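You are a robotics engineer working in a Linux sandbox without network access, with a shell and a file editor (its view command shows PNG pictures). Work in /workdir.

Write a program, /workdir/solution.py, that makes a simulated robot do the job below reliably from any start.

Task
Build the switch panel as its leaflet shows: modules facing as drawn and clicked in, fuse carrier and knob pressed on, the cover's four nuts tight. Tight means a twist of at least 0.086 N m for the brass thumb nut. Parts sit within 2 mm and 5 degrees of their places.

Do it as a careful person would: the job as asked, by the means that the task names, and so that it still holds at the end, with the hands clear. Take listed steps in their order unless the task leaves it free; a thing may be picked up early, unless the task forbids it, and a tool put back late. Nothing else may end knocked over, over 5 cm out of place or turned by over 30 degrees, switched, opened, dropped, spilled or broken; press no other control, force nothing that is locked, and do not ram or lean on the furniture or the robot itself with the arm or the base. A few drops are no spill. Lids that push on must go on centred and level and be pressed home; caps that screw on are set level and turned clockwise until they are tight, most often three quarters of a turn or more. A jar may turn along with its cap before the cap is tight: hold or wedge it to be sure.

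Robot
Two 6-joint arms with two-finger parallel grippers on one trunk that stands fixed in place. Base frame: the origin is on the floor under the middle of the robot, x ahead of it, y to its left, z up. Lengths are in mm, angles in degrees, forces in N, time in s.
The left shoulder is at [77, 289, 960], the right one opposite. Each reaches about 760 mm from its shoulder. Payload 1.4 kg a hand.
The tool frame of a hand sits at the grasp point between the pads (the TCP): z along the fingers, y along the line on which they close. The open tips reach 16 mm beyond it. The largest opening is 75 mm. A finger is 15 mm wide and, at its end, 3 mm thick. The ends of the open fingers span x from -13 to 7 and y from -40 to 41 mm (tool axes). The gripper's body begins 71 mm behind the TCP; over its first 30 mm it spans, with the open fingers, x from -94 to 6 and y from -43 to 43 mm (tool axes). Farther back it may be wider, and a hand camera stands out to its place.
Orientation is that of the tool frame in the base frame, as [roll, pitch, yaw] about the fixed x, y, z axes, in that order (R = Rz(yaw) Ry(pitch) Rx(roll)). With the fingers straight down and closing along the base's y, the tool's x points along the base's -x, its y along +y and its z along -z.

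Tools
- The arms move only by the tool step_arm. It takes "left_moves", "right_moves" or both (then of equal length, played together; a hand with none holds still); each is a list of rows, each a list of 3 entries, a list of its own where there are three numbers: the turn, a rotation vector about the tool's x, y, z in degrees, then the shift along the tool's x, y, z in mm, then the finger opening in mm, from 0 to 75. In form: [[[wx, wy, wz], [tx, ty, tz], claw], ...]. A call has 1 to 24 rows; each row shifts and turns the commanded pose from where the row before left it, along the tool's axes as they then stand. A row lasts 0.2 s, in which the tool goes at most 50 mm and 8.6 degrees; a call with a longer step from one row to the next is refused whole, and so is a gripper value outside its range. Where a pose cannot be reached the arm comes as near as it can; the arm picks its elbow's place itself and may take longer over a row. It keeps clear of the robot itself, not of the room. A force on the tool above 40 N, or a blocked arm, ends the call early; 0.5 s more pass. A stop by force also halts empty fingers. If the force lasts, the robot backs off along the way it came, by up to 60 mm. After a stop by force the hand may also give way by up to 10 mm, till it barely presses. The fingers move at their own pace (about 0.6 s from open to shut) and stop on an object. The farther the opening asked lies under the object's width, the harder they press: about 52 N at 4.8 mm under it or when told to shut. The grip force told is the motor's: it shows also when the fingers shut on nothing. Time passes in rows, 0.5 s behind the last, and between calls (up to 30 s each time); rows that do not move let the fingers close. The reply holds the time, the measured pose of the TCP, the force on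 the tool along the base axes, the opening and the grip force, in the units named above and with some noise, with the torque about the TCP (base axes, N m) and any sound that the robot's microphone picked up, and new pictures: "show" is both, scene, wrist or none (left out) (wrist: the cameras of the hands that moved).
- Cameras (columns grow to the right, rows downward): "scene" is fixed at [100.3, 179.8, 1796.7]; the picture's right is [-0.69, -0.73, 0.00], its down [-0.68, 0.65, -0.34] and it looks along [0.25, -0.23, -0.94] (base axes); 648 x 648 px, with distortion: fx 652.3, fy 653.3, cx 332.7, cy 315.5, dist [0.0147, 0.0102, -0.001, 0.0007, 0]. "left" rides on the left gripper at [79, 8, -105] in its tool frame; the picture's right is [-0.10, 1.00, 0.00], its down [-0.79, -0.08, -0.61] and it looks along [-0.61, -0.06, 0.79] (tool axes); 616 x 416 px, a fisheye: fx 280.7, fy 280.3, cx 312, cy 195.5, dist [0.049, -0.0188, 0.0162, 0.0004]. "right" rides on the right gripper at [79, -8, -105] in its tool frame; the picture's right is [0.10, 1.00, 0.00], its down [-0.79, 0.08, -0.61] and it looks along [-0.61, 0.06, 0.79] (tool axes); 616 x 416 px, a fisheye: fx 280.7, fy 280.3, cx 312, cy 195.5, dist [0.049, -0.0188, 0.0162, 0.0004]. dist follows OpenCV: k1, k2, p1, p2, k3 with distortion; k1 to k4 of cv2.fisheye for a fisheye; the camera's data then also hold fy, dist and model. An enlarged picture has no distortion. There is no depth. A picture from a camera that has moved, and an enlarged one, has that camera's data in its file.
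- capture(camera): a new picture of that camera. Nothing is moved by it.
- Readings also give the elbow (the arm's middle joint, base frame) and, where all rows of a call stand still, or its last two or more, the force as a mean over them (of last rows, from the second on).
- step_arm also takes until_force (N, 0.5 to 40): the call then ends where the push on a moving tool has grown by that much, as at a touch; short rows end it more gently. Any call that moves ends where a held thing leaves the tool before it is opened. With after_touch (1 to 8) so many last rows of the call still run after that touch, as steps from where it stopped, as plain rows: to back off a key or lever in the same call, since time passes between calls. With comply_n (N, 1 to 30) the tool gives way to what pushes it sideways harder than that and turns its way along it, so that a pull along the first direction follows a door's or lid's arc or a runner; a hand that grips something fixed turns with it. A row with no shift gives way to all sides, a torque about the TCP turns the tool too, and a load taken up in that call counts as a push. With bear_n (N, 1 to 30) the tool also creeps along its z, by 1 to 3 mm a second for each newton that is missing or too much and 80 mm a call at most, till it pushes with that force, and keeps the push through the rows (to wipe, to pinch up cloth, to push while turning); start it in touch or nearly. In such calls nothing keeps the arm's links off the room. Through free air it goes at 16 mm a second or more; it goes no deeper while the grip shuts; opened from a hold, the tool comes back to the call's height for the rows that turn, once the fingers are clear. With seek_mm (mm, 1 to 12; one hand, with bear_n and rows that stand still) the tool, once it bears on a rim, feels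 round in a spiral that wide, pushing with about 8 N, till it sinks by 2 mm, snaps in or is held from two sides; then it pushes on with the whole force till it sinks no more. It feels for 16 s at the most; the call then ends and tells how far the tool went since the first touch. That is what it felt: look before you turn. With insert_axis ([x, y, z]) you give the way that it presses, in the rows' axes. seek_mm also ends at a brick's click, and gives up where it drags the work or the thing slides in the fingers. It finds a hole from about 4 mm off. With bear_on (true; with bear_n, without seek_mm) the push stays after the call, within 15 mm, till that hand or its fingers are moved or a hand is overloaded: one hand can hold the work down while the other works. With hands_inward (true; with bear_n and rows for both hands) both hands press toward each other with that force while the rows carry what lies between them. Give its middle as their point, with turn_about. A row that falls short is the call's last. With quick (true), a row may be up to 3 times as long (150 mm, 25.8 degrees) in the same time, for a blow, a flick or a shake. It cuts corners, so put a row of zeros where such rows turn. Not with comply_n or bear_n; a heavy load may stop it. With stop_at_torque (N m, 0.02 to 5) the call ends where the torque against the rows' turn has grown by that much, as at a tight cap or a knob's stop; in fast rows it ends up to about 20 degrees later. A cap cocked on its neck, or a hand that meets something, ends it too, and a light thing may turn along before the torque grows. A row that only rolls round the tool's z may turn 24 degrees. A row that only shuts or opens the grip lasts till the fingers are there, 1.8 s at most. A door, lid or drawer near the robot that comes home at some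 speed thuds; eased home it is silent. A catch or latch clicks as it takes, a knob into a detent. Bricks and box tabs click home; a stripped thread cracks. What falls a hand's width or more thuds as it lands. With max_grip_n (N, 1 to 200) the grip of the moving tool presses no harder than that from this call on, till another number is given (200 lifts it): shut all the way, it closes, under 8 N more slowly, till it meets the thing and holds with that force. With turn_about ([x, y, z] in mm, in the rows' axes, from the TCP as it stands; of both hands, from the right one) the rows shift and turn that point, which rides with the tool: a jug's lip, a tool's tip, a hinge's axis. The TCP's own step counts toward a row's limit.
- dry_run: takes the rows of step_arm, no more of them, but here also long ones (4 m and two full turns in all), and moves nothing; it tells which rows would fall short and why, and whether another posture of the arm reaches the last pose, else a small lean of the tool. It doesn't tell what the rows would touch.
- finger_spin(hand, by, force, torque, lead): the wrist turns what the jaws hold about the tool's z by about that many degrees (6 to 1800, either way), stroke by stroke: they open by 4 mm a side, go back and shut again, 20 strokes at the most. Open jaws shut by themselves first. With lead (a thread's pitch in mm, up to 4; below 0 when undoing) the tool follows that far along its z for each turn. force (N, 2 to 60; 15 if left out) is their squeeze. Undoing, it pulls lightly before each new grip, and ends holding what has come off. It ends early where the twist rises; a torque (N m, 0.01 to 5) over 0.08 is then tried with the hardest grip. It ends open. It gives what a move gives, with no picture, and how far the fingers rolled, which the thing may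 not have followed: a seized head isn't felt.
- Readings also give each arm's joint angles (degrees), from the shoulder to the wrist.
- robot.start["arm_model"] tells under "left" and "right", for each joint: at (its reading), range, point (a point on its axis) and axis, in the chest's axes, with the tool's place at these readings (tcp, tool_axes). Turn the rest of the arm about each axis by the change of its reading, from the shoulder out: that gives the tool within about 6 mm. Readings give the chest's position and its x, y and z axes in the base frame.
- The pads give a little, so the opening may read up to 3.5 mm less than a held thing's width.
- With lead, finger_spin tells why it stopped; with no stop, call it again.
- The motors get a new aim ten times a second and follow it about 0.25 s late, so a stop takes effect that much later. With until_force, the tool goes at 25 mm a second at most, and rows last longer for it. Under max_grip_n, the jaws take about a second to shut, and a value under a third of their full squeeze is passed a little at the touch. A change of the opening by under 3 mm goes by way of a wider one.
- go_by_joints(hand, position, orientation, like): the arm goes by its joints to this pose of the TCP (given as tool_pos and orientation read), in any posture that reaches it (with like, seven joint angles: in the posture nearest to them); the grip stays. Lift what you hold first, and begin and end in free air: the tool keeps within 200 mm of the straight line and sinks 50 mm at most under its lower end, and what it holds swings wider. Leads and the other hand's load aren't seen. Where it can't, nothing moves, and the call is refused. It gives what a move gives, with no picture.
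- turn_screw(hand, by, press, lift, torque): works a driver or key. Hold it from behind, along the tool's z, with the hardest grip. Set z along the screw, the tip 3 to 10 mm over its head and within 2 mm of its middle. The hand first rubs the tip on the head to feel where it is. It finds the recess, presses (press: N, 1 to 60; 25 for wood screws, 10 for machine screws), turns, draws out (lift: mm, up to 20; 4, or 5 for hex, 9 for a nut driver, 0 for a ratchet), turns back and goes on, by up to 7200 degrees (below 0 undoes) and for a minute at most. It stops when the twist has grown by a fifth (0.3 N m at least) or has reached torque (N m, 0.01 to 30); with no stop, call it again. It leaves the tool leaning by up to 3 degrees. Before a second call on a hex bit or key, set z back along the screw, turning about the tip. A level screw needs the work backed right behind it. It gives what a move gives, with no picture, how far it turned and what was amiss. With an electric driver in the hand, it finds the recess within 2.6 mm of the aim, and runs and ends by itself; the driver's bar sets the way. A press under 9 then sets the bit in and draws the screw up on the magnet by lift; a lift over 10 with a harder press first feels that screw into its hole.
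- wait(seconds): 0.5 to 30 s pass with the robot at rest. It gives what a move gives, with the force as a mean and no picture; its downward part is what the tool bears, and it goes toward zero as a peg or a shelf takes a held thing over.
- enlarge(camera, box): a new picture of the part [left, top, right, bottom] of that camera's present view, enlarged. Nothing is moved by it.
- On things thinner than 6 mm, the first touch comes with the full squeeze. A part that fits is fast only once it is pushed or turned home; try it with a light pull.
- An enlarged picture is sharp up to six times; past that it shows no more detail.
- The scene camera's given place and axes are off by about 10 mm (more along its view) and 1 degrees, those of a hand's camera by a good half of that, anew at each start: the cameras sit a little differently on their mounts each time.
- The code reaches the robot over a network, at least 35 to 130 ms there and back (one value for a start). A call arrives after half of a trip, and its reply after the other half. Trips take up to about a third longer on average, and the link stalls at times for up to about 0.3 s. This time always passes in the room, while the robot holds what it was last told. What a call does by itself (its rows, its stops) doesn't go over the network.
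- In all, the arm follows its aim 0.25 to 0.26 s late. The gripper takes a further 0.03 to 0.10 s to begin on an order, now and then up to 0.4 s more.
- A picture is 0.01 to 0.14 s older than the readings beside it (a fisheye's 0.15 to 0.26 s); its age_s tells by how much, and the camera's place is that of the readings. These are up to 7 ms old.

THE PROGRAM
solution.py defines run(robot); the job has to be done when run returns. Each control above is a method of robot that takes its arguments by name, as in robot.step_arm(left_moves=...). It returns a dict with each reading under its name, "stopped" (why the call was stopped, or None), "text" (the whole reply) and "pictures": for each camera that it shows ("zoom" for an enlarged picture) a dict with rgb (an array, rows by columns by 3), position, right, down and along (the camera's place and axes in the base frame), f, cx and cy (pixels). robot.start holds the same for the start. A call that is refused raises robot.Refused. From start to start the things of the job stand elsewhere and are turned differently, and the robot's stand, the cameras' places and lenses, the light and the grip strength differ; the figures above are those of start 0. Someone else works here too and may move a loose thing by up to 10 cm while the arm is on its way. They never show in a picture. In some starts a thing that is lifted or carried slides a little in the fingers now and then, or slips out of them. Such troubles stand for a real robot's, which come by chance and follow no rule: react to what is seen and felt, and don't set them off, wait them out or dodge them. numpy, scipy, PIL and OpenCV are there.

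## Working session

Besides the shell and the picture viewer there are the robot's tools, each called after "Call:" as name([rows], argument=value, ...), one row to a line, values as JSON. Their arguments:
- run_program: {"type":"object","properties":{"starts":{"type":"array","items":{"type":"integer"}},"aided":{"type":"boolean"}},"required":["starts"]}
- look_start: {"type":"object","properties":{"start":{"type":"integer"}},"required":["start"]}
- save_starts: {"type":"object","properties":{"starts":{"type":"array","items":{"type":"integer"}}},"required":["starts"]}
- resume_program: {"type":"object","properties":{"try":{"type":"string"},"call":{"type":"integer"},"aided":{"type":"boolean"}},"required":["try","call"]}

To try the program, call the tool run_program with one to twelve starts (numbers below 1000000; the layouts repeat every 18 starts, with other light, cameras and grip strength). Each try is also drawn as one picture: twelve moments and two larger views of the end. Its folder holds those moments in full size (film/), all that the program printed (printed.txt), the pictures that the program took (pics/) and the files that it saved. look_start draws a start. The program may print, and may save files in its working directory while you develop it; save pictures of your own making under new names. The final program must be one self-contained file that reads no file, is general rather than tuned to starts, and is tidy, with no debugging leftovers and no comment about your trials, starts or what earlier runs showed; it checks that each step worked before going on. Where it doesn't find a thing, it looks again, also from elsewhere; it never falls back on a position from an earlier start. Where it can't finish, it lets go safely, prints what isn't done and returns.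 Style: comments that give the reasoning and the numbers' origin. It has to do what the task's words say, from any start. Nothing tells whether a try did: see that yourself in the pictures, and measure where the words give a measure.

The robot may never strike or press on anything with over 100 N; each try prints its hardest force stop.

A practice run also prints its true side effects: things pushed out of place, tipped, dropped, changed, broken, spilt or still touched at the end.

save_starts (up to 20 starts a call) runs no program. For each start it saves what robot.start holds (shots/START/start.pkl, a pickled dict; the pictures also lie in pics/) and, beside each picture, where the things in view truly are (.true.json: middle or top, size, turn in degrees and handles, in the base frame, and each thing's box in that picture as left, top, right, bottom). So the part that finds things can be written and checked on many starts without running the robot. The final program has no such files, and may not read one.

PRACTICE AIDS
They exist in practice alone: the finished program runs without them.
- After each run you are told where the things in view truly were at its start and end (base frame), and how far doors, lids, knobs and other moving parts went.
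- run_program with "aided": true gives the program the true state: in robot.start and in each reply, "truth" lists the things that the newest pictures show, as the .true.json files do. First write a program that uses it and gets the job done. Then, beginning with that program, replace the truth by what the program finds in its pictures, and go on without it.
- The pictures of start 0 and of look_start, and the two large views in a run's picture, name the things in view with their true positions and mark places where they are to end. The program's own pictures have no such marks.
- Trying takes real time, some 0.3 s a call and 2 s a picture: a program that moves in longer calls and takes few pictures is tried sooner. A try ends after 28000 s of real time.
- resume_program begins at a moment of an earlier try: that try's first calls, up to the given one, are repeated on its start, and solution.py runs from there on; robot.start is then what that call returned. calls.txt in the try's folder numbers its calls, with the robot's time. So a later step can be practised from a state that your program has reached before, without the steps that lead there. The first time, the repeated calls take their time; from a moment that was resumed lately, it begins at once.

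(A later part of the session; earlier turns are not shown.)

Call:
run_program(starts=[60,61,62,63,64,65,66,67,68,69,70,71], aided=true)

```text
start 60: the program ran to its end; ended at 2884 s after 1864 calls; force stops 0; side effects: none; picture: runs/037_start60/film.png
truly, at the start (base frame, mm): yellow switch panel base middle [474.0, -18.0, 770.0], turned -90.0 degrees; brown cover plate middle [495.0, 320.0, 754.0], turned 0.0 degrees; grey fuse base middle [406.0, -378.0, 755.0], turned 22.0 degrees; red pilot lamp module middle [350.0, -380.0, 756.0], turned 143.0 degrees; rocker switch middle [647.0, -271.0, 758.0], turned 139.0 degrees; rocker switch middle [542.0, -467.0, 758.0], turned 141.0 degrees; rocker switch middle [687.0, -371.0, 758.0], turned 44.0 degrees; rocker switch middle [588.0, -386.0, 758.0], turned -98.0 degrees; dimmer module middle [341.0, -16.0, 760.0], turned -60.0 degrees; black usb module middle [493.0, -302.0, 755.0], turned -173.0 degrees; three-pin socket module middle [344.0, -158.0, 755.0], turned 2.0 degrees; three-pin socket module middle [351.0, -312.0, 755.0], turned -86.0 degrees; three-pin socket module middle [463.0, -208.0, 755.0], turned 80.0 degrees; blue fuse carrier middle [374.0, -235.0, 751.0], turned 157.0 degrees; black dimmer knob middle [335.0, -483.0, 747.0], turned -176.0 degrees; brass thumb nut middle [342.0, -99.0, 747.0], turned -163.0 degrees
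truly, at the end (base frame, mm): yellow switch panel base middle [472.0, -17.0, 770.0], turned -90.0 degrees; brown cover plate middle [472.0, -24.0, 790.0], turned -90.0 degrees; grey fuse base middle [508.0, 55.0, 783.0], turned 90.0 degrees; red pilot lamp module middle [508.0, 33.0, 784.0], turned 90.0 degrees; rocker switch middle [509.0, -57.0, 786.0], turned -89.0 degrees; rocker switch middle [509.0, -12.0, 786.0], turned -91.0 degrees; rocker switch middle [509.0, -35.0, 786.0], turned -89.0 degrees; rocker switch middle [509.0, 10.0, 786.0], turned -89.0 degrees; dimmer module middle [509.0, -91.0, 788.0], turned -89.0 degrees; black usb module middle [434.0, 43.0, 783.0], turned -90.0 degrees; three-pin socket module middle [435.0, -47.0, 783.0], turned -90.0 degrees; three-pin socket module middle [435.0, -2.0, 783.0], turned -89.0 degrees; three-pin socket module middle [435.0, -92.0, 783.0], turned -89.0 degrees; blue fuse carrier middle [508.0, 55.0, 800.0], turned -89.0 degrees; black dimmer knob middle [509.0, -91.0, 806.0], turned -133.0 degrees; brass thumb nut middle [539.0, -142.0, 799.0], turned 163.0 degrees

start 61: the program ran to its end; ended at 3518 s after 2320 calls; force stops 0; side effects: none; picture: runs/037_start61/film.png
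truly, at the start (base frame, mm): yellow switch panel base middle [530.0, 24.0, 770.0], turned -91.0 degrees; brown cover plate middle [621.0, 373.0, 754.0], turned -1.0 degrees; grey fuse base middle [633.0, -330.0, 755.0], turned 177.0 degrees; red pilot lamp module middle [392.0, -192.0, 756.0], turned -89.0 degrees; rocker switch middle [492.0, -348.0, 758.0], turned -179.0 degrees; rocker switch middle [698.0, -231.0, 758.0], turned -30.0 degrees; rocker switch middle [576.0, -218.0, 758.0], turned 163.0 degrees; rocker switch middle [582.0, -404.0, 758.0], turned 180.0 degrees; dimmer module middle [493.0, -167.0, 760.0], turned 90.0 degrees; black usb module middle [390.0, -55.0, 755.0], turned 177.0 degrees; three-pin socket module middle [426.0, -413.0, 755.0], turned 55.0 degrees; three-pin socket module middle [510.0, -268.0, 755.0], turned -139.0 degrees; three-pin socket module middle [701.0, -392.0, 755.0], turned 99.0 degrees; blue fuse carrier middle [691.0, -296.0, 751.0], turned -97.0 degrees; black dimmer knob middle [419.0, -328.0, 747.0], turned 58.0 degrees; brass thumb nut middle [383.0, 48.0, 747.0], turned 48.0 degrees
truly, at the end (base frame, mm): yellow switch panel base middle [530.0, 24.0, 770.0], turned -91.0 degrees; brown cover plate middle [530.0, 17.0, 790.0], turned -91.0 degrees; grey fuse base middle [568.0, 95.0, 783.0], turned -91.0 degrees; red pilot lamp module middle [568.0, 72.0, 784.0], turned -91.0 degrees; rocker switch middle [568.0, 50.0, 786.0], turned -91.0 degrees; rocker switch middle [566.0, -18.0, 786.0], turned -91.0 degrees; rocker switch middle [567.0, 27.0, 786.0], turned -91.0 degrees; rocker switch middle [567.0, 5.0, 786.0], turned -90.0 degrees; dimmer module middle [566.0, -51.0, 788.0], turned -92.0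 degrees; black usb module middle [495.0, 85.0, 783.0], turned 89.0 degrees; three-pin socket module middle [493.0, -5.0, 783.0], turned -91.0 degrees; three-pin socket module middle [494.0, 40.0, 783.0], turned -91.0 degrees; three-pin socket module middle [492.0, -50.0, 783.0], turned -91.0 degrees; blue fuse carrier middle [568.0, 95.0, 800.0], turned 89.0 degrees; black dimmer knob middle [566.0, -51.0, 806.0], turned 149.0 degrees; brass thumb nut middle [462.0, -101.0, 799.0], turned 24.0 degrees

start 62: the program ran to its end; ended at 3791 s after 1960 calls; force stops 0; side effects: none; picture: runs/037_start62/film.png
truly, at the start (base frame, mm): yellow switch panel base middle [532.0, 40.0, 770.0], turned -92.0 degrees; brown cover plate middle [558.0, 365.0, 754.0], turned 1.0 degrees; grey fuse base middle [640.0, -210.0, 755.0], turned 88.0 degrees; red pilot lamp module middle [407.0, -419.0, 756.0], turned -82.0 degrees; rocker switch middle [458.0, -162.0, 758.0], turned -153.0 degrees; rocker switch middle [595.0, -390.0, 758.0], turned 140.0 degrees; rocker switch middle [554.0, -320.0, 758.0], turned -81.0 degrees; rocker switch middle [575.0, -263.0, 758.0], turned 15.0 degrees; dimmer module middle [398.0, -109.0, 760.0], turned -96.0 degrees; black usb module middle [391.0, -278.0, 755.0], turned -155.0 degrees; three-pin socket module middle [400.0, -39.0, 755.0], turned 178.0 degrees; three-pin socket module middle [476.0, -369.0, 755.0], turned 153.0 degrees; three-pin socket module middle [485.0, -257.0, 755.0], turned -3.0 degrees; blue fuse carrier middle [748.0, -369.0, 751.0], turned 64.0 degrees; black dimmer knob middle [741.0, -268.0, 747.0], turned -108.0 degrees; brass thumb nut middle [510.0, 217.0, 747.0], turned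 140.0 degrees
truly, at the end (base frame, mm): yellow switch panel base middle [532.0, 40.0, 770.0], turned -92.0 degrees; brown cover plate middle [558.0, 365.0, 754.0], turned 1.0 degrees; grey fuse base middle [571.0, 110.0, 783.0], turned 88.0 degrees; red pilot lamp module middle [571.0, 88.0, 784.0], turned -92.0 degrees; rocker switch middle [570.0, 65.0, 786.0], turned -92.0 degrees; rocker switch middle [595.0, -390.0, 758.0], turned 140.0 degrees; rocker switch middle [569.0, 43.0, 786.0], turned -93.0 degrees; rocker switch middle [570.0, 21.0, 798.0], turned -92.0 degrees; dimmer module middle [398.0, -109.0, 760.0], turned -96.0 degrees; black usb module middle [391.0, -278.0, 755.0], turned -155.0 degrees; three-pin socket module middle [400.0, -39.0, 755.0], turned 178.0 degrees; three-pin socket module middle [476.0, -369.0, 755.0], turned 153.0 degrees; three-pin socket module middle [485.0, -257.0, 755.0], turned -3.0 degrees; blue fuse carrier middle [748.0, -369.0, 751.0], turned 64.0 degrees; black dimmer knob middle [741.0, -268.0, 747.0], turned -108.0 degrees; brass thumb nut middle [510.0, 217.0, 747.0], turned 140.0 degrees

start 63: the program ran to its end; ended at 3069 s after 1940 calls; force stops 0; side effects: none; picture: runs/037_start63/film.png
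truly, at the start (base frame, mm): yellow switch panel base middle [383.0, -6.0, 770.0], turned -87.0 degrees; brown cover plate middle [403.0, 315.0, 754.0], turned -5.0 degrees; grey fuse base middle [548.0, -478.0, 755.0], turned -81.0 degrees; red pilot lamp module middle [364.0, -196.0, 756.0], turned -82.0 degrees; rocker switch middle [367.0, -284.0, 758.0], turned 95.0 degrees; rocker switch middle [457.0, -347.0, 758.0], turned 101.0 degrees; rocker switch middle [568.0, -387.0, 758.0], turned 120.0 degrees; rocker switch middle [442.0, -200.0, 758.0], turned -68.0 degrees; dimmer module middle [490.0, -413.0, 760.0], turned -43.0 degrees; black usb module middle [277.0, -293.0, 755.0], turned -107.0 degrees; three-pin socket module middle [441.0, -286.0, 755.0], turned -59.0 degrees; three-pin socket module middle [348.0, -406.0, 755.0], turned -122.0 degrees; three-pin socket module middle [553.0, -289.0, 755.0], turned 10.0 degrees; blue fuse carrier middle [243.0, -171.0, 751.0], turned 144.0 degrees; black dimmer knob middle [287.0, -446.0, 747.0], turned -9.0 degrees; brass thumb nut middle [259.0, 76.0, 747.0], turned -16.0 degrees
truly, at the end (base frame, mm): yellow switch panel base middle [378.0, -4.0, 770.0], turned -87.0 degrees; brown cover plate middle [379.0, -12.0, 790.0], turned -87.0 degrees; grey fuse base middle [411.0, 70.0, 783.0], turned -87.0 degrees; red pilot lamp module middle [412.0, 47.0, 784.0], turned -87.0 degrees; rocker switch middle [415.0, 2.0, 786.0], turned -87.0 degrees; rocker switch middle [413.0, 25.0, 786.0], turned -87.0 degrees; rocker switch middle [417.0, -43.0, 786.0], turned -88.0 degrees; rocker switch middle [416.0, -20.0, 786.0], turned -86.0 degrees; dimmer module middle [419.0, -76.0, 788.0], turned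 -86.0 degrees; black usb module middle [338.0, 54.0, 783.0], turned -87.0 degrees; three-pin socket module middle [343.0, -35.0, 783.0], turned -87.0 degrees; three-pin socket module middle [340.0, 9.0, 783.0], turned -87.0 degrees; three-pin socket module middle [345.0, -80.0, 783.0], turned -87.0 degrees; blue fuse carrier middle [411.0, 70.0, 800.0], turned 93.0 degrees; black dimmer knob middle [419.0, -76.0, 806.0], turned -25.0 degrees; brass thumb nut middle [438.0, 112.0, 799.0], turned 84.0 degrees

start 64: the program ran to its end; ended at 3018 s after 1971 calls; force stops 0; side effects: none; picture: runs/037_start64/film.png
truly, at the start (base frame, mm): yellow switch panel base middle [488.0, 42.0, 770.0], turned -90.0 degrees; brown cover plate middle [522.0, 356.0, 754.0], turned -2.0 degrees; grey fuse base middle [431.0, -430.0, 755.0], turned -62.0 degrees; red pilot lamp module middle [438.0, -314.0, 756.0], turned -81.0 degrees; rocker switch middle [516.0, -266.0, 758.0], turned 120.0 degrees; rocker switch middle [501.0, -332.0, 758.0], turned -148.0 degrees; rocker switch middle [607.0, -329.0, 758.0], turned 156.0 degrees; rocker switch middle [700.0, -339.0, 758.0], turned 117.0 degrees; dimmer module middle [464.0, -175.0, 760.0], turned -58.0 degrees; black usb module middle [361.0, -286.0, 755.0], turned -52.0 degrees; three-pin socket module middle [369.0, -177.0, 755.0], turned 100.0 degrees; three-pin socket module middle [338.0, -416.0, 755.0], turned 52.0 degrees; three-pin socket module middle [543.0, -150.0, 755.0], turned 91.0 degrees; blue fuse carrier middle [428.0, -374.0, 751.0], turned 128.0 degrees; black dimmer knob middle [705.0, -219.0, 747.0], turned -145.0 degrees; brass thumb nut middle [328.0, 49.0, 747.0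], turned 145.0 degrees
truly, at the end (base frame, mm): yellow switch panel base middle [484.0, 43.0, 770.0], turned -90.0 degrees; brown cover plate middle [484.0, 37.0, 790.0], turned -90.0 degrees; grey fuse base middle [521.0, 114.0, 783.0], turned 90.0 degrees; red pilot lamp module middle [521.0, 92.0, 784.0], turned -91.0 degrees; rocker switch middle [521.0, 47.0, 786.0], turned -90.0 degrees; rocker switch middle [521.0, 69.0, 786.0], turned -90.0 degrees; rocker switch middle [521.0, 24.0, 786.0], turned -91.0 degrees; rocker switch middle [520.0, 2.0, 786.0], turned -90.0 degrees; dimmer module middle [520.0, -32.0, 788.0], turned -91.0 degrees; black usb module middle [447.0, 104.0, 783.0], turned -91.0 degrees; three-pin socket module middle [447.0, 59.0, 783.0], turned -90.0 degrees; three-pin socket module middle [446.0, 14.0, 783.0], turned -90.0 degrees; three-pin socket module middle [446.0, -31.0, 783.0], turned -90.0 degrees; blue fuse carrier middle [521.0, 114.0, 800.0], turned 89.0 degrees; black dimmer knob middle [520.0, -32.0, 806.0], turned -135.0 degrees; brass thumb nut middle [419.0, 155.0, 799.0], turned -148.0 degrees

start 65: the program ran to its end; ended at 2674 s after 1745 calls; force stops 0; side effects: none; picture: runs/037_start65/film.png
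truly, at the start (base frame, mm): yellow switch panel base middle [427.0, 40.0, 770.0], turned -86.0 degrees; brown cover plate middle [462.0, 369.0, 754.0], turned -4.0 degrees; grey fuse base middle [476.0, -229.0, 755.0], turned -105.0 degrees; red pilot lamp module middle [299.0, -389.0, 756.0], turned -22.0 degrees; rocker switch middle [295.0, -288.0, 758.0], turned -35.0 degrees; rocker switch middle [628.0, -259.0, 758.0], turned -176.0 degrees; rocker switch middle [403.0, -425.0, 758.0], turned -105.0 degrees; rocker switch middle [637.0, -360.0, 758.0], turned -81.0 degrees; dimmer module middle [283.0, -12.0, 760.0], turned -98.0 degrees; black usb module middle [369.0, -349.0, 755.0], turned -11.0 degrees; three-pin socket module middle [330.0, -197.0, 755.0], turned -163.0 degrees; three-pin socket module middle [447.0, -169.0, 755.0], turned 93.0 degrees; three-pin socket module middle [558.0, -267.0, 755.0], turned 173.0 degrees; blue fuse carrier middle [591.0, -411.0, 751.0], turned -33.0 degrees; black dimmer knob middle [522.0, -340.0, 747.0], turned 72.0 degrees; brass thumb nut middle [385.0, 244.0, 747.0], turned -173.0 degrees
truly, at the end (base frame, mm): yellow switch panel base middle [426.0, 40.0, 770.0], turned -86.0 degrees; brown cover plate middle [427.0, 33.0, 790.0], turned -85.0 degrees; grey fuse base middle [457.0, 115.0, 783.0], turned -86.0 degrees; red pilot lamp module middle [459.0, 92.0, 784.0], turned -86.0 degrees; rocker switch middle [462.0, 47.0, 786.0], turned -86.0 degrees; rocker switch middle [464.0, 25.0, 786.0], turned -86.0 degrees; rocker switch middle [461.0, 70.0, 786.0], turned -86.0 degrees; rocker switch middle [466.0, 2.0, 786.0], turned -86.0 degrees; dimmer module middle [468.0, -31.0, 788.0], turned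 -86.0 degrees; black usb module middle [384.0, 98.0, 783.0], turned -85.0 degrees; three-pin socket module middle [388.0, 53.0, 783.0], turned -86.0 degrees; three-pin socket module middle [391.0, 8.0, 783.0], turned -86.0 degrees; three-pin socket module middle [394.0, -37.0, 783.0], turned -86.0 degrees; blue fuse carrier middle [457.0, 115.0, 800.0], turned 94.0 degrees; black dimmer knob middle [468.0, -31.0, 806.0], turned 106.0 degrees; brass thumb nut middle [351.0, 147.0, 799.0], turned -143.0 degrees

start 66: the program ran to its end; ended at 4054 s after 3159 calls; force stops 0; side effects: none; picture: runs/037_start66/film.png
truly, at the start (base frame, mm): yellow switch panel base middle [470.0, 37.0, 770.0], turned -90.0 degrees; brown cover plate middle [524.0, 373.0, 754.0], turned -4.0 degrees; grey fuse base middle [381.0, -432.0, 755.0], turned 83.0 degrees; red pilot lamp module middle [422.0, -140.0, 756.0], turned 73.0 degrees; rocker switch middle [628.0, -359.0, 758.0], turned -73.0 degrees; rocker switch middle [670.0, -214.0, 758.0], turned 71.0 degrees; rocker switch middle [538.0, -209.0, 758.0], turned 83.0 degrees; rocker switch middle [556.0, -411.0, 758.0], turned -90.0 degrees; dimmer module middle [332.0, -92.0, 760.0], turned -12.0 degrees; black usb module middle [361.0, -360.0, 755.0], turned 29.0 degrees; three-pin socket module middle [398.0, -216.0, 755.0], turned 66.0 degrees; three-pin socket module middle [334.0, -9.0, 755.0], turned 40.0 degrees; three-pin socket module middle [509.0, -334.0, 755.0], turned -20.0 degrees; blue fuse carrier middle [468.0, -191.0, 751.0], turned -14.0 degrees; black dimmer knob middle [548.0, -139.0, 747.0], turned -42.0 degrees; brass thumb nut middle [360.0, 188.0, 747.0], turned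 119.0 degrees
truly, at the end (base frame, mm): yellow switch panel base middle [469.0, 37.0, 770.0], turned -91.0 degrees; brown cover plate middle [470.0, 28.0, 790.0], turned -90.0 degrees; grey fuse base middle [507.0, 108.0, 783.0], turned 90.0 degrees; red pilot lamp module middle [506.0, 86.0, 784.0], turned 89.0 degrees; rocker switch middle [506.0, 41.0, 786.0], turned -90.0 degrees; rocker switch middle [506.0, -4.0, 786.0], turned -91.0 degrees; rocker switch middle [506.0, 18.0, 786.0], turned -90.0 degrees; rocker switch middle [507.0, 63.0, 786.0], turned -90.0 degrees; dimmer module middle [506.0, -38.0, 788.0], turned -91.0 degrees; black usb module middle [433.0, 97.0, 783.0], turned -91.0 degrees; three-pin socket module middle [432.0, -38.0, 783.0], turned -90.0 degrees; three-pin socket module middle [432.0, 52.0, 783.0], turned -91.0 degrees; three-pin socket module middle [432.0, 7.0, 783.0], turned -90.0 degrees; blue fuse carrier middle [468.0, -191.0, 751.0], turned -14.0 degrees; black dimmer knob middle [548.0, -139.0, 747.0], turned -42.0 degrees; brass thumb nut middle [404.0, 149.0, 799.0], turned -88.0 degrees

start 67: the program ran to its end; ended at 1554 s after 840 calls; force stops 0; side effects: none; picture: runs/037_start67/film.png
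truly, at the start (base frame, mm): yellow switch panel base middle [379.0, 17.0, 770.0], turned -89.0 degrees; brown cover plate middle [432.0, 364.0, 754.0], turned -2.0 degrees; grey fuse base middle [603.0, -264.0, 755.0], turned -173.0 degrees; red pilot lamp module middle [339.0, -420.0, 756.0], turned -118.0 degrees; rocker switch middle [570.0, -394.0, 758.0], turned -83.0 degrees; rocker switch middle [500.0, -324.0, 758.0], turned -86.0 degrees; rocker switch middle [485.0, -234.0, 758.0], turned -157.0 degrees; rocker switch middle [458.0, -367.0, 758.0], turned -101.0 degrees; dimmer module middle [333.0, -181.0, 760.0], turned -100.0 degrees; black usb module middle [275.0, -282.0, 755.0], turned -87.0 degrees; three-pin socket module middle [251.0, -210.0, 755.0], turned -3.0 degrees; three-pin socket module middle [295.0, -347.0, 755.0], turned -10.0 degrees; three-pin socket module middle [249.0, -122.0, 755.0], turned -85.0 degrees; blue fuse carrier middle [396.0, -181.0, 751.0], turned -121.0 degrees; black dimmer knob middle [340.0, -253.0, 747.0], turned -159.0 degrees; brass thumb nut middle [247.0, 39.0, 747.0], turned -12.0 degrees
truly, at the end (base frame, mm): yellow switch panel base middle [379.0, 17.0, 770.0], turned -89.0 degrees; brown cover plate middle [432.0, 364.0, 754.0], turned -2.0 degrees; grey fuse base middle [415.0, 89.0, 783.0], turned -89.0 degrees; red pilot lamp module middle [413.0, 67.0, 795.0], turned -89.0 degrees; rocker switch middle [570.0, -394.0, 758.0], turned -83.0 degrees; rocker switch middle [500.0, -324.0, 758.0], turned -86.0 degrees; rocker switch middle [485.0, -234.0, 758.0], turned -157.0 degrees; rocker switch middle [458.0, -367.0, 758.0], turned -101.0 degrees; dimmer module middle [333.0, -181.0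, 760.0], turned -100.0 degrees; black usb module middle [275.0, -282.0, 755.0], turned -87.0 degrees; three-pin socket module middle [251.0, -210.0, 755.0], turned -3.0 degrees; three-pin socket module middle [295.0, -347.0, 755.0], turned -10.0 degrees; three-pin socket module middle [249.0, -122.0, 755.0], turned -85.0 degrees; blue fuse carrier middle [396.0, -181.0, 751.0], turned -121.0 degrees; black dimmer knob middle [340.0, -253.0, 747.0], turned -159.0 degrees; brass thumb nut middle [247.0, 39.0, 747.0], turned -12.0 degrees

start 68: the program ran to its end; ended at 3451 s after 2187 calls; force stops 0; side effects: none; picture: runs/037_start68/film.png
truly, at the start (base frame, mm): yellow switch panel base middle [446.0, 143.0, 770.0], turned -74.0 degrees; brown cover plate middle [560.0, 463.0, 754.0], turned 1.0 degrees; grey fuse base middle [538.0, -211.0, 755.0], turned 94.0 degrees; red pilot lamp module middle [623.0, -242.0, 756.0], turned 100.0 degrees; rocker switch middle [365.0, -289.0, 758.0], turned -118.0 degrees; rocker switch middle [617.0, -325.0, 758.0], turned 99.0 degrees; rocker switch middle [621.0, -149.0, 758.0], turned 100.0 degrees; rocker switch middle [459.0, -164.0, 758.0], turned 154.0 degrees; dimmer module middle [537.0, -318.0, 760.0], turned -96.0 degrees; black usb module middle [381.0, -168.0, 755.0], turned -93.0 degrees; three-pin socket module middle [453.0, -95.0, 755.0], turned -1.0 degrees; three-pin socket module middle [437.0, -250.0, 755.0], turned -170.0 degrees; three-pin socket module middle [534.0, -126.0, 755.0], turned -102.0 degrees; blue fuse carrier middle [688.0, -287.0, 751.0], turned 96.0 degrees; black dimmer knob middle [424.0, -334.0, 747.0], turned 38.0 degrees; brass thumb nut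 middle [318.0, 386.0, 747.0], turned -53.0 degrees
truly, at the end (base frame, mm): yellow switch panel base middle [446.0, 145.0, 770.0], turned -73.0 degrees; brown cover plate middle [448.0, 138.0, 790.0], turned -73.0 degrees; grey fuse base middle [461.0, 224.0, 783.0], turned -73.0 degrees; red pilot lamp module middle [467.0, 202.0, 784.0], turned 107.0 degrees; rocker switch middle [480.0, 159.0, 786.0], turned -74.0 degrees; rocker switch middle [486.0, 138.0, 786.0], turned -73.0 degrees; rocker switch middle [493.0, 116.0, 786.0], turned -73.0 degrees; rocker switch middle [474.0, 181.0, 786.0], turned -73.0 degrees; dimmer module middle [502.0, 84.0, 788.0], turned -74.0 degrees; black usb module middle [393.0, 192.0, 783.0], turned -73.0 degrees; three-pin socket module middle [406.0, 149.0, 783.0], turned -73.0 degrees; three-pin socket module middle [431.0, 63.0, 783.0], turned -73.0 degrees; three-pin socket module middle [419.0, 106.0, 783.0], turned -73.0 degrees; blue fuse carrier middle [461.0, 224.0, 800.0], turned 106.0 degrees; black dimmer knob middle [502.0, 84.0, 806.0], turned 66.0 degrees; brass thumb nut middle [545.0, 43.0, 799.0], turned -16.0 degrees

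start 69: the program ran to its end; ended at 3236 s after 2054 calls; force stops 0; side effects: none; picture: runs/037_start69/film.png
truly, at the start (base frame, mm): yellow switch panel base middle [520.0, 37.0, 770.0], turned -90.0 degrees; brown cover plate middle [536.0, 369.0, 754.0], turned -1.0 degrees; grey fuse base middle [540.0, -187.0, 755.0], turned 62.0 degrees; red pilot lamp module middle [649.0, -360.0, 756.0], turned -173.0 degrees; rocker switch middle [744.0, -335.0, 758.0], turned -23.0 degrees; rocker switch middle [642.0, -264.0, 758.0], turned 63.0 degrees; rocker switch middle [407.0, -344.0, 758.0], turned -106.0 degrees; rocker switch middle [575.0, -415.0, 758.0], turned 108.0 degrees; dimmer module middle [386.0, 6.0, 760.0], turned 163.0 degrees; black usb module middle [474.0, -187.0, 755.0], turned -83.0 degrees; three-pin socket module middle [433.0, -276.0, 755.0], turned -16.0 degrees; three-pin socket module middle [457.0, -405.0, 755.0], turned 175.0 degrees; three-pin socket module middle [393.0, -109.0, 755.0], turned 178.0 degrees; blue fuse carrier middle [551.0, -254.0, 751.0], turned 82.0 degrees; black dimmer knob middle [619.0, -158.0, 747.0], turned 94.0 degrees; brass thumb nut middle [434.0, 242.0, 747.0], turned 6.0 degrees
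truly, at the end (base frame, mm): yellow switch panel base middle [518.0, 38.0, 770.0], turned -88.0 degrees; brown cover plate middle [519.0, 31.0, 790.0], turned -88.0 degrees; grey fuse base middle [553.0, 111.0, 783.0], turned -88.0 degrees; red pilot lamp module middle [554.0, 88.0, 784.0], turned -88.0 degrees; rocker switch middle [556.0, -2.0, 786.0], turned -88.0 degrees; rocker switch middle [556.0, 21.0, 786.0], turned -88.0 degrees; rocker switch middle [555.0, 66.0, 786.0], turned -89.0 degrees; rocker switch middle [555.0, 43.0, 786.0], turned -89.0 degrees; dimmer module middle [557.0, -35.0, 788.0], turned -89.0 degrees; black usb module middle [480.0, 97.0, 783.0], turned -89.0 degrees; three-pin socket module middle [483.0, -38.0, 783.0], turned -89.0 degrees; three-pin socket module middle [482.0, 7.0, 783.0], turned -88.0 degrees; three-pin socket module middle [481.0, 52.0, 783.0], turned -88.0 degrees; blue fuse carrier middle [552.0, 111.0, 800.0], turned 93.0 degrees; black dimmer knob middle [557.0, -35.0, 806.0], turned 125.0 degrees; brass thumb nut middle [449.0, 148.0, 799.0], turned 66.0 degrees

start 70: the program ran to its end; ended at 2760 s after 1761 calls; force stops 0; side effects: none; picture: runs/037_start70/film.png
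truly, at the start (base frame, mm): yellow switch panel base middle [433.0, 7.0, 770.0], turned -92.0 degrees; brown cover plate middle [480.0, 323.0, 754.0], turned 0.0 degrees; grey fuse base middle [313.0, -422.0, 755.0], turned -74.0 degrees; red pilot lamp module middle [307.0, -347.0, 756.0], turned -62.0 degrees; rocker switch middle [481.0, -358.0, 758.0], turned 179.0 degrees; rocker switch middle [382.0, -294.0, 758.0], turned 102.0 degrees; rocker switch middle [464.0, -426.0, 758.0], turned 73.0 degrees; rocker switch middle [537.0, -294.0, 758.0], turned 121.0 degrees; dimmer module middle [402.0, -187.0, 760.0], turned -107.0 degrees; black usb module middle [303.0, -140.0, 755.0], turned 175.0 degrees; three-pin socket module middle [330.0, -229.0, 755.0], turned 11.0 degrees; three-pin socket module middle [543.0, -412.0, 755.0], turned 4.0 degrees; three-pin socket module middle [450.0, -290.0, 755.0], turned -97.0 degrees; blue fuse carrier middle [594.0, -333.0, 751.0], turned -104.0 degrees; black dimmer knob middle [525.0, -213.0, 747.0], turned -59.0 degrees; brass thumb nut middle [296.0, -72.0, 747.0], turned 121.0 degrees
truly, at the end (base frame, mm): yellow switch panel base middle [427.0, 9.0, 770.0], turned -94.0 degrees; brown cover plate middle [427.0, 2.0, 790.0], turned -94.0 degrees; grey fuse base middle [468.0, 78.0, 783.0], turned 85.0 degrees; red pilot lamp module middle [467.0, 55.0, 784.0], turned 86.0 degrees; rocker switch middle [462.0, -12.0, 786.0], turned -95.0 degrees; rocker switch middle [465.0, 33.0, 786.0], turned -95.0 degrees; rocker switch middle [464.0, 10.0, 786.0], turned -94.0 degrees; rocker switch middle [461.0, -34.0, 786.0], turned -94.0 degrees; dimmer module middle [458.0, -68.0, 788.0], turned -94.0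 degrees; black usb module middle [394.0, 72.0, 783.0], turned -94.0 degrees; three-pin socket module middle [388.0, -18.0, 783.0], turned -94.0 degrees; three-pin socket module middle [384.0, -63.0, 783.0], turned -94.0 degrees; three-pin socket module middle [391.0, 27.0, 783.0], turned -94.0 degrees; blue fuse carrier middle [469.0, 78.0, 800.0], turned -96.0 degrees; black dimmer knob middle [458.0, -68.0, 806.0], turned -98.0 degrees; brass thumb nut middle [483.0, -122.0, 799.0], turned 106.0 degrees

start 71: the program ran to its end; ended at 3192 s after 2028 calls; force stops 0; side effects: none; picture: runs/037_start71/film.png
truly, at the start (base frame, mm): yellow switch panel base middle [370.0, 87.0, 770.0], turned -90.0 degrees; brown cover plate middle [393.0, 407.0, 754.0], turned 1.0 degrees; grey fuse base middle [424.0, -208.0, 755.0], turned -10.0 degrees; red pilot lamp module middle [244.0, -24.0, 756.0], turned 127.0 degrees; rocker switch middle [603.0, -348.0, 758.0], turned 106.0 degrees; rocker switch middle [428.0, -363.0, 758.0], turned 64.0 degrees; rocker switch middle [442.0, -103.0, 758.0], turned 46.0 degrees; rocker switch middle [565.0, -166.0, 758.0], turned -76.0 degrees; dimmer module middle [365.0, -217.0, 760.0], turned -84.0 degrees; black usb module middle [251.0, -264.0, 755.0], turned 49.0 degrees; three-pin socket module middle [227.0, 66.0, 755.0], turned -7.0 degrees; three-pin socket module middle [323.0, -134.0, 755.0], turned 29.0 degrees; three-pin socket module middle [487.0, -275.0, 755.0], turned 31.0 degrees; blue fuse carrier middle [553.0, -295.0, 751.0], turned 147.0 degrees; black dimmer knob middle [615.0, -237.0, 747.0], turned -2.0 degrees; brass thumb nut middle [259.0, 216.0, 747.0], turned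 5.0 degrees
truly, at the end (base frame, mm): yellow switch panel base middle [372.0, 88.0, 770.0], turned -92.0 degrees; brown cover plate middle [372.0, 80.0, 790.0], turned -91.0 degrees; grey fuse base middle [410.0, 158.0, 783.0], turned 88.0 degrees; red pilot lamp module middle [410.0, 136.0, 784.0], turned -91.0 degrees; rocker switch middle [408.0, 68.0, 786.0], turned -91.0 degrees; rocker switch middle [409.0, 113.0, 786.0], turned -92.0 degrees; rocker switch middle [409.0, 91.0, 786.0], turned -91.0 degrees; rocker switch middle [408.0, 46.0, 786.0], turned -92.0 degrees; dimmer module middle [407.0, 12.0, 788.0], turned -92.0 degrees; black usb module middle [336.0, 149.0, 783.0], turned -92.0 degrees; three-pin socket module middle [334.0, 59.0, 783.0], turned -92.0 degrees; three-pin socket module middle [335.0, 104.0, 783.0], turned -92.0 degrees; three-pin socket module middle [333.0, 14.0, 783.0], turned -92.0 degrees; blue fuse carrier middle [411.0, 158.0, 800.0], turned 87.0 degrees; black dimmer knob middle [407.0, 12.0, 806.0], turned 43.0 degrees; brass thumb nut middle [441.0, 198.0, 799.0], turned 125.0 degrees
```

```bash
cd /workdir/dev; for s in 60 61 62 63 64 65 66 67 68 69 70 71; do echo "== $s"; ./sm 37_$s "SURVEY|TROUBLE|CRASH|END|STOPPED|GUARD|gone|ADOPT" 190 | head -24; done
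```

```text
== 60
365 c144 p44 SURVEY True 195 missing [] [300. 430.]
689 c358 p92 TROUBLE the fingers did not close on the rocker ['fit', 'fetch', 'pick', 'shut']
2109 c1274 p257 TROUBLE the nut is not where it should be ['fit', 'fetch', 'pick', 'sight']
3163 c1864 p345 END 0 left 2884
== 61
397 c188 p56 SURVEY True 246 missing [] [355. 485.]
452 c222 p63 TROUBLE the fuse base is not where it should be ['fit', 'fetch', 'pick', 'reach', 'sight']
461 c230 p64 gone fuse base [393.95 -125.15]
477 c236 p66 ADOPT True fuse base [442. -158. 740.] 1 ['grey fuse base [434. -157. 755.] tilt 0 yaw 179.0 foot 0']
540 c279 p76 STOPPED step_arm stopped in row 3 (left hand): the arm was blocked (hand on something outside); the commanded pose is now the measured one
1306 c784 p190 TROUBLE the dimmer does not go in ['fit', 'set_in']
1358 c823 p198 TROUBLE the right arm fell short ['fit', 'set_in', 'travel', 'go', 'follow']
1487 c926 p222 TROUBLE the usb is not where it should be ['fit', 'press', 'offset', 'sight']
3714 c2320 p437 END 0 left 3518
== 62
446 c200 p60 SURVEY True 272 missing [] [345. 495.]
774 c423 p108 TROUBLE the fingers did not close on the rocker ['fit', 'fetch', 'pick', 'shut']
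971 c558 p137 STOPPED step_arm stopped in row 6 (right hand): the arm was blocked (hand on something outside); the commanded pose is now the measured one
1107 c647 p157 STOPPED step_arm stopped in row 3 (left hand): the arm was blocked (hand on something outside); the commanded pose is now the measured one
1149 c675 p164 TROUBLE the left hand does not come to rest where it should ['fit', 'press', 'align']
2521 c1194 p343 ADOPT True rocker [521. 65. 783.] 77 []
2558 c1210 p346 TROUBLE the fingers did not close on the rocker ['fit', 'fetch', 'pick', 'shut']
4678 c1958 p601 TROUBLE not found: rocker ['fit', 'fetch', 'at_hand', 'search']
4684 c1960 p601 END 14 left 3791
== 63
544 c252 p78 SURVEY True 348 missing [] [210. 435.]
849 c460 p125 TROUBLE the rocker is not where it should be ['fit', 'fetch', 'pick', 'reach', 'sight']
857 c466 p126 gone rocker [456.66 -199.86]
890 c486 p132 ADOPT True rocker [373. -249. 740.] 1 ['rocker switch [358. -250. 758.] tilt 0 yaw -68.0 foot 0']
1844 c1092 p251 TROUBLE the nut is not where it should be ['fit', 'fetch', 'pick', 'reach', 'align', 'sight']
2225 c1321 p281 TROUBLE the nut is not where it should be ['fit', 'fetch', 'pick', 'reach', 'align', 'sight']
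3243 c1873 p360 TROUBLE the carrier is not where it should be ['fit', 'set_in', 'offset', 'sight']
3350 c1940 p375 END 0 left 3069
== 64
405 c158 p48 SURVEY True 221 missing [] [305. 495.]
420 c166 p50 TROUBLE the fuse base is not where it should be ['fit', 'fetch', 'pick', 'reach', 'align', 'sight']
427 c172 p51 gone fuse base [438.49 -425.97]
445 c180 p54 ADOPT True fuse base [525. -401. 742.] 1 ['grey fuse base [519. -408. 755.] tilt 0 yaw -62.0 foot 0']
3255 c1971 p372 END 0 left 3018
== 65
379 c180 p51 SURVEY True 237 missing [] [240. 485.]
2888 c1745 p323 END 0 left 2674
== 66
1125 c748 p279 SURVEY True 762 missing ['nut'] [295. 490.]
1597 c1093 p359 TROUBLE the rocker is not where it should be ['fit', 'fetch', 'pick', 'sight']
2045 c1469 p447 STOPPED step_arm stopped in row 5 (left hand): the held thing left the tool; the commanded pose is now the measured one
2045 c1469 p447 TROUBLE the left arm was stopped: stopped in row 5 (left hand): the held thing left the tool; the commanded pose is now the measured one ['fit', 'set_in', 'travel', 'go', 'fo
3087 c2058 p535 TROUBLE the left hand does not come to rest where it should ['fit', 'set_in', 'bring', 'align']
4502 c3157 p894 TROUBLE not found: nut ['fit', 'fetch', 'at_hand', 'search']
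4504 c3159 p894 END 3 left 4054
== 67
319 c118 p36 SURVEY True 177 missing [] [195. 490.]
516 c240 p63 TROUBLE the lamp is not where it should be ['fit', 'press', 'align', 'sight']
2133 c838 p266 TROUBLE not found: lamp ['fit', 'fetch', 'at_hand', 'search']
2135 c840 p266 END 17 left 1554
== 68
417 c190 p59 SURVEY True 249 missing [] [305. 585.]
567 c289 p81 TROUBLE the lamp is not where it should be ['fit', 'fetch', 'pick', 'reach', 'align', 'sight']
592 c305 p85 ADOPT True lamp [577. -259. 738.] 0 ['red pilot lamp [574. -256. 757.] tilt 0 yaw 100.0 foot 0']
1609 c976 p239 TROUBLE the cover does not go in ['fit', 'set_in']
1653 c1012 p246 STOPPED step_arm stopped in row 8 (left hand): the held thing left the tool; the commanded pose is now the measured one
1653 c1012 p246 TROUBLE the left arm was stopped: stopped in row 8 (left hand): the held thing left the tool; the commanded pose is now the measured one ['fit', 'set_in', 'travel', 'go', 'fo
3677 c2187 p417 END 0 left 3451
== 69
388 c182 p53 SURVEY True 249 missing [] [355. 495.]
717 c404 p102 STOPPED step_arm stopped in row 5 (right hand): the arm was blocked (hand on something outside); the commanded pose is now the measured one
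3348 c2054 p381 END 0 left 3236
== 70
366 c158 p45 SURVEY True 213 missing [] [250. 435.]
465 c227 p60 TROUBLE the lamp is not where it should be ['fit', 'fetch', 'pick', 'reach', 'align', 'sight']
471 c233 p61 gone lamp [307.07 -347.15]
486 c239 p63 ADOPT True lamp [311. -283. 741.] 1 ['red pilot lamp [310. -281. 757.] tilt 0 yaw -68.0 foot 0']
866 c505 p124 STOPPED step_arm stopped in row 8 (right hand): the held thing left the tool; the commanded pose is now the measured one
866 c505 p124 TROUBLE the right arm was stopped: stopped in row 8 (right hand): the held thing left the tool; the commanded pose is now the measured one ['fit', 'set_in', 'travel', 'go', 'fo
884 c518 p127 ADOPT True dimmer [406. -195. 739.] 0 ['dimmer module [405. -194. 760.] tilt 0 yaw -108.0 foot 0']
1928 c1193 p238 TROUBLE the right arm fell short ['fit', 'fetch', 'pick', 'reach', 'travel', 'park', 'go', 'follow']
2950 c1761 p323 END 0 left 2760
== 71
403 c182 p53 SURVEY True 238 missing [] [220. 540.]
702 c385 p97 gone dimmer [386.77 -215.55]
972 c562 p137 ADOPT True dimmer [390. -312. 739.] 0 ['dimmer module [365. -314. 760.] tilt 0 yaw -80.0 foot 0']
1254 c724 p173 TROUBLE the right hand does not come to rest where it should ['fit', 'set_in', 'bring', 'align']
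3275 c1925 p353 TROUBLE the carrier is not where it should be ['fit', 'set_in', 'offset', 'sight']
3432 c2028 p376 END 0 left 3192
```

```bash
cd /workdir/dev; ./sm 37_67 "." 200 | awk '{split($3,a,"p"); if (a[2]>=50 && a[2]<=70) print}' | head -50; grep -E "^p(5[7-9]|6[0-8]) " ../runs/037_start67/track.txt | cut -c1-150; cat show.py | head -40
```

```text
428 c181 p50 offset [0.2 -0.67 14.47 -0.37 -1.05 0.82] short [-1.67 1.14 -3.71] [0.2 -0.5 -1.8] T [0.4 0.3] yaw -180 tilt 2 foot 41.0
433 c185 p51 align [2.25 -0.93 2.1 ] [-0.13 -0.49 0.01] short [0.63 0.24 1.7 ]
441 c191 p52 offset [0.49 -0.49 0.79 -0.27 0.21 0.21] short [-3.15 0.25 -4. ] [0.5 0.3 -1.9] T [0.4 0.3] yaw -180 tilt 0 foot 28.0
446 c194 p53 align [1.4 -0.96 1.65] [-0.62 -0.18 -0.03] short [0.57 -0.15 1.01]
453 c200 p54 offset [0.52 -0.42 0.79 -0.14 0. 0.2 ] short [-3.91 0.61 -3.31] [0.4 -0.6 -2.1] T [0.4 0.3] yaw -180 tilt 0 foot 28.0
453 c200 p54 STEP fuse base True 313
455 c200 p54 PLAN lamp right 0.5 lean 15 15 [333. -419.] 
467 c210 p56 align [0.5 -0.23 -1.34] [0.17 -0.13 -0.31] short [-0.03 0.13 -1.69]
468 c212 p56 shut 43.9 57.6 [0.8 -0.34 0.27]
472 c215 p57 held [0.38 -0.07 -0.23 -0.29 -0.2 0.24]
490 c224 p59 align [1.26 -1.1 -1.51] [-1.36 -0.32 -0.28] short [-0.09 0.6 -2.13]
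499 c228 p60 align [-0.05 0.13 1.49] [0.07 -0.16 0.24] short [-0.12 0.53 1.15]
506 c231 p61 offset [-0.91 -0.2 13.99 -0.38 1.78 -0.29] short [-0.63 0.7 5.77] [0.8 0.3 3. ] T [-0.1 -0.1] yaw 179 tilt 1 foot 42.0
506 c231 p61 sunk 0.0
510 c235 p62 offset [-0.9 -0.25 14.51 -5.03 0.96 -0.34] short [-2.74 -2.79 -8.29] [-0.1 0.7 -1.8] T [-0.1 -2.1] yaw 179 tilt 5 foot 40.0
516 c240 p63 TROUBLE the lamp is not where it should be ['fit', 'press', 'align', 'sight']
528 c250 p65 offset [0.21 -5.42 12.89 -27.37 -0.08 0.11] short [-3.49 -3.86 -0.77] [-3.7 1.6 -0.5] T [-0.1 -2.1] yaw -180 tilt 28 foot 30.0
560 c268 p70 ident 1 [353.06 120.17 808.57] [('lamp', 0.14, 37), ('lamp', 0.04, 0)]
p57 right zoom lamp 1 0.98 106 chi 0.9 [ 0.03 -1.42 -0.09 -0.2   0.02 -0.34]
p58 right wide base 1 0.93 392 chi 1.5 [-3.    1.04  1.03 -0.08  0.39  0.22]
p58 right wide nut 1 0.99 71 chi 2.9 [-1.69  0.69  0.14 -0.07  0.02 -0.1 ]
p58 right wide nut 1 0.95 38 chi 2.3 [-0.21  0.5   0.33 -0.03 -0.08  0.12]
p58 right wide lamp 1 0.96 105 chi 1.2 [-0.56 -0.17  0.06  0.34 -0.56  0.25]
p59 right zoom base 1 0.97 138 chi 5.8 [-2.56 -1.91 -0.33 -0.36  0.23  0.19]
p59 right zoom lamp 1 0.79 85 chi 3.1 [-0.22  0.26  0.42  0.01  1.    0.04]
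p60 right zoom base 1 0.96 134 chi 1.0 [-0.98 -0.34 -0.47 -0.16  0.12  0.12]
p60 right zoom lamp 1 0.75 81 chi 0.2 [0.   0.05 0.08 0.07 0.19 0.08]
p61 right zoom base 1 0.97 135 chi 1.7 [-1.26 -1.34 -0.44 -0.09  0.21 -0.01]
p61 right zoom lamp 1 0.81 83 chi 4.5 [-1.04 -0.11 -0.19 -0.2   2.42 -0.18]
p62 right zoom base 1 0.78 187 chi 6.1 [-0.33  1.13  2.57  0.17  0.24 -0.01]
p62 right zoom lamp 1 0.85 101 chi 6.3 [ 0.42 -0.23  4.53 -4.86 -1.14 -0.16]
p63 right zoom base 1 0.87 156 chi 4.6 [-0.79 -1.13 -1.83 -0.17  0.01  0.09]
p63 right zoom lamp 0 0.19 23 chi -1 [-0.65 -0.28  1.18  0.3   0.   -0.16]
p63 right zoom lamp 0 0.35 44 chi -1 [ -3.77   0.54  -0.41   1.01 -10.28  -2.56]
p64 left wide base 1 0.93 420 chi 1.0 [-1.43  0.79 -0.2   0.2   0.27  0.48]
p64 left wide nut 0 0.66 33 chi -1 [ 0.04  0.21 -0.24 -0.06  0.09  0.08]
p64 left wide socket 1 0.89 162 chi 1.2 [ 0.55  0.83  0.57  0.16 -0.65  0.02]
p64 left wide dimmer 1 0.79 121 chi 4.8 [ 0.23  0.65  0.88  0.13 -0.03 -0.03]
p65 left zoom base 1 0.9 238 chi 2.6 [-0.63  0.11  0.12 -0.22  0.39 -0.13]
p65 left zoom lamp 0 0.61 75 chi 52.1 [-0.79  2.35 10.79 -8.7   2.2  -3.85]
p65 left zoom lamp 1 0.98 122 chi 26.0 [  0.21  -5.4   13.   -27.47  -0.07   0.11]
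p66 left wide base 1 0.89 402 chi 2.2 [ 1.06 -1.16 -0.67  0.05  0.27 -0.08]
p66 left wide nut 1 0.72 36 chi 0.5 [ 0.57  0.41 -0.12 -0.02  0.05 -0.04]
p66 left wide socket 1 0.88 160 chi 1.1 [-0.41  0.08 -0.07  0.15 -0.54 -0.11]
p66 left wide dimmer 1 0.74 111 chi 1.2 [ 0.09  0.25  0.53  0.15 -0.05 -0.01]
p67 left wide base 1 0.88 398 chi 0.2 [ 0.54 -0.4  -0.31 -0.03 -0.03  0.07]
p67 left wide nut 1 0.71 41 chi 0.7 [-0.38 -0.45  0.12  0.03 -0.07  0.15]
p67 left wide nut 1 0.76 50 chi 0.6 [ 0.1  -0.12 -0.43  0.11 -0.12 -0.15]
p67 left wide socket 1 0.97 144 chi 2.1 [-0.47 -0.22 -0.34 -0.2  -0.5  -0.15]
p67 left wide carrier 1 0.83 35 chi 1.3 [ 0.08  0.16 -0.69  0.13 -0.01  0.05]
p68 left wide base 1 0.87 390 chi 0.7 [-0.98 -0.32 -1.76  0.04  0.22 -0.17]
p68 left wide nut 1 0.81 47 chi 1.2 [ 0.25  0.67  0.33  0.01 -0.02  0.06]
p68 left wide nut 1 0.74 49 chi 0.9 [ 0.07 -0.33  0.3   0.06  0.05 -0.26]
p68 left wide nut 0 0.68 39 chi -1 [-0.09 -0.3  -0.09  0.04 -0.03 -0.39]
p68 left wide cover 1 1.0 450 chi 0.4 [ 0.11  0.09 -0.11 -0.11  0.19 -0.  ]
p68 left wide nut 1 0.73 48 chi 1.1 [ 0.31 -0.23 -0.18  0.06  0.02  0.02]
p68 left wide socket 1 0.97 172 chi 1.1 [-0.26 -0.23  0.11  0.13 -0.55 -0.07]
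p68 left wide dimmer 0 0.59 73 chi -1 [-0.02  0.16  0.48 -0.08 -0.05  0.02]
# python3 show.py RUN[_START] p1 p2 ... [raw] [cols=N] [size=N]
from core import *
a=sys.argv[1:];d=rundir(*a[0].split('_'));o=dict(x.split('=') for x in a if '=' in x)
vs=[get_view(d,p) for p in a[1:] if p.isdigit()]
sheet([(255*(v.picture.rgb/255.)**.7).astype(np.uint8) if 'raw' in a else overlay(v) for v in vs],int(o.get('cols',3)),int(o.get('size',420)))
```

```bash
cd /workdir/dev; python3 show.py 37_67 61 62 63 65 raw cols=4 size=330 && echo ok; cat core.py
```

```text
ok
import glob,pickle,sys,time,json
from PIL import Image
for _f in sorted(glob.glob('/workdir/dev/src/*.py'))+['/workdir/dev/hooks.py']: exec(compile(open(_f).read(),_f,'exec'))
def log(*a): print(*a)
def track_log(*a): pass
View.__init__=_init
def rundir(n,start=''): return sorted(glob.glob(f'/workdir/runs/{int(n):03d}_start{start}*'))[0]
def get_view(d,p):
    scene,hand,data,kinds=undump(f'{d}/views/{p}.pkl');data['rgb']=cv2.imread(f'{d}/views/{p}.jpg')[...,::-1]
    for t in scene.things: t.model=base_model() if t.kind=='base' else cover_model() if t.kind=='cover' else part_model(t.kind,getattr(t,'fallen',False))
    scene.upset=getattr(scene,'upset',set())
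    for k,seat in getattr(scene,'fixed',[]): scene.base.model.add(merged(k),seat)
    hand.seen_at=hand.q.copy();return View(scene,hand,data)
def overlay(v,things=None):
    im=(255*(v.picture.rgb/255.)**.7).astype(np.uint8)
    for t in [None]+list(v.scene.known if things is None else things):
        T=v.scene.expect(v.hand,t)[0];m=v.fingers if t is None else t.model
        P=visible_edges(m,T,v.picture,() if t is None else v.screens(t))[0]
        for u in v.picture.project(apply(T,P)): cv2.circle(im,(int(u[0]*8),int(u[1]*8)),6,(255,0,255) if t is None or t.kind=='base' else (0,255,0),-1,cv2.LINE_AA,3)
    return im
def sheet(ims,cols=3,size=420):
    ims=[cv2.resize(i,(int(i.shape[1]*size/i.shape[0]),size),interpolation=cv2.INTER_AREA) for i in ims];w=max(i.shape[1] for i in ims)
    ims=[np.pad(i,((0,0),(0,w-i.shape[1]),(0,0))) for i in ims];ims+=[ims[0]*0]*(-len(ims)%cols)
    Image.fromarray(np.vstack([np.hstack(ims[i:i+cols]) for i in range(0,len(ims),cols)])).save('/workdir/dev/v/a.png')
def draw_boxes(v,im,boxes,clip):
    for T,h in boxes:
        c=np.array(list(itertools.product((-1,1),repeat=3)))*h
        for a in c:
            for e in c:
                if (a!=e).sum()==1:
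                    P=apply(T,np.linspace(a,e,500));P=P[(P[:,2]>739)&(P[:,0]<clip)];X=apply(inv(v.camera),P);X=X[X[:,2]>0]
                    for u in v.picture.project(X):
                        if 0<=u[0]<im.shape[1] and 0<=u[1]<im.shape[0]: im[int(u[1]),int(u[0])]=(255,255,0)
    return im

def next_view(v,d,p):
    """the view p seen with the scene as it stands after v"""
    w=get_view(d,p);h=v.scene.hands[w.scene.hands.index(w.hand)];h.q,h.sense,h.width=w.hand.q,w.hand.sense,w.hand.width
    w.scene,w.hand=v.scene,h;v.scene.arrive(h);return w
def tr(v,t,least=.55):
    f=v.fit(t);b=v.scene.expect(v.hand,t)[0];sd=np.sqrt(np.diag(v.scene.doubt(v.scene.expect(v.hand,t)[1])));ok=f.share>least and v.scene.absorb(v.hand,t,f)
    print(t.kind,ok,round(f.share,2),f.count,'chi',round(getattr(f,'chi',-1),1),twist(inv(b)@f.T),'sd',sd);return f
```

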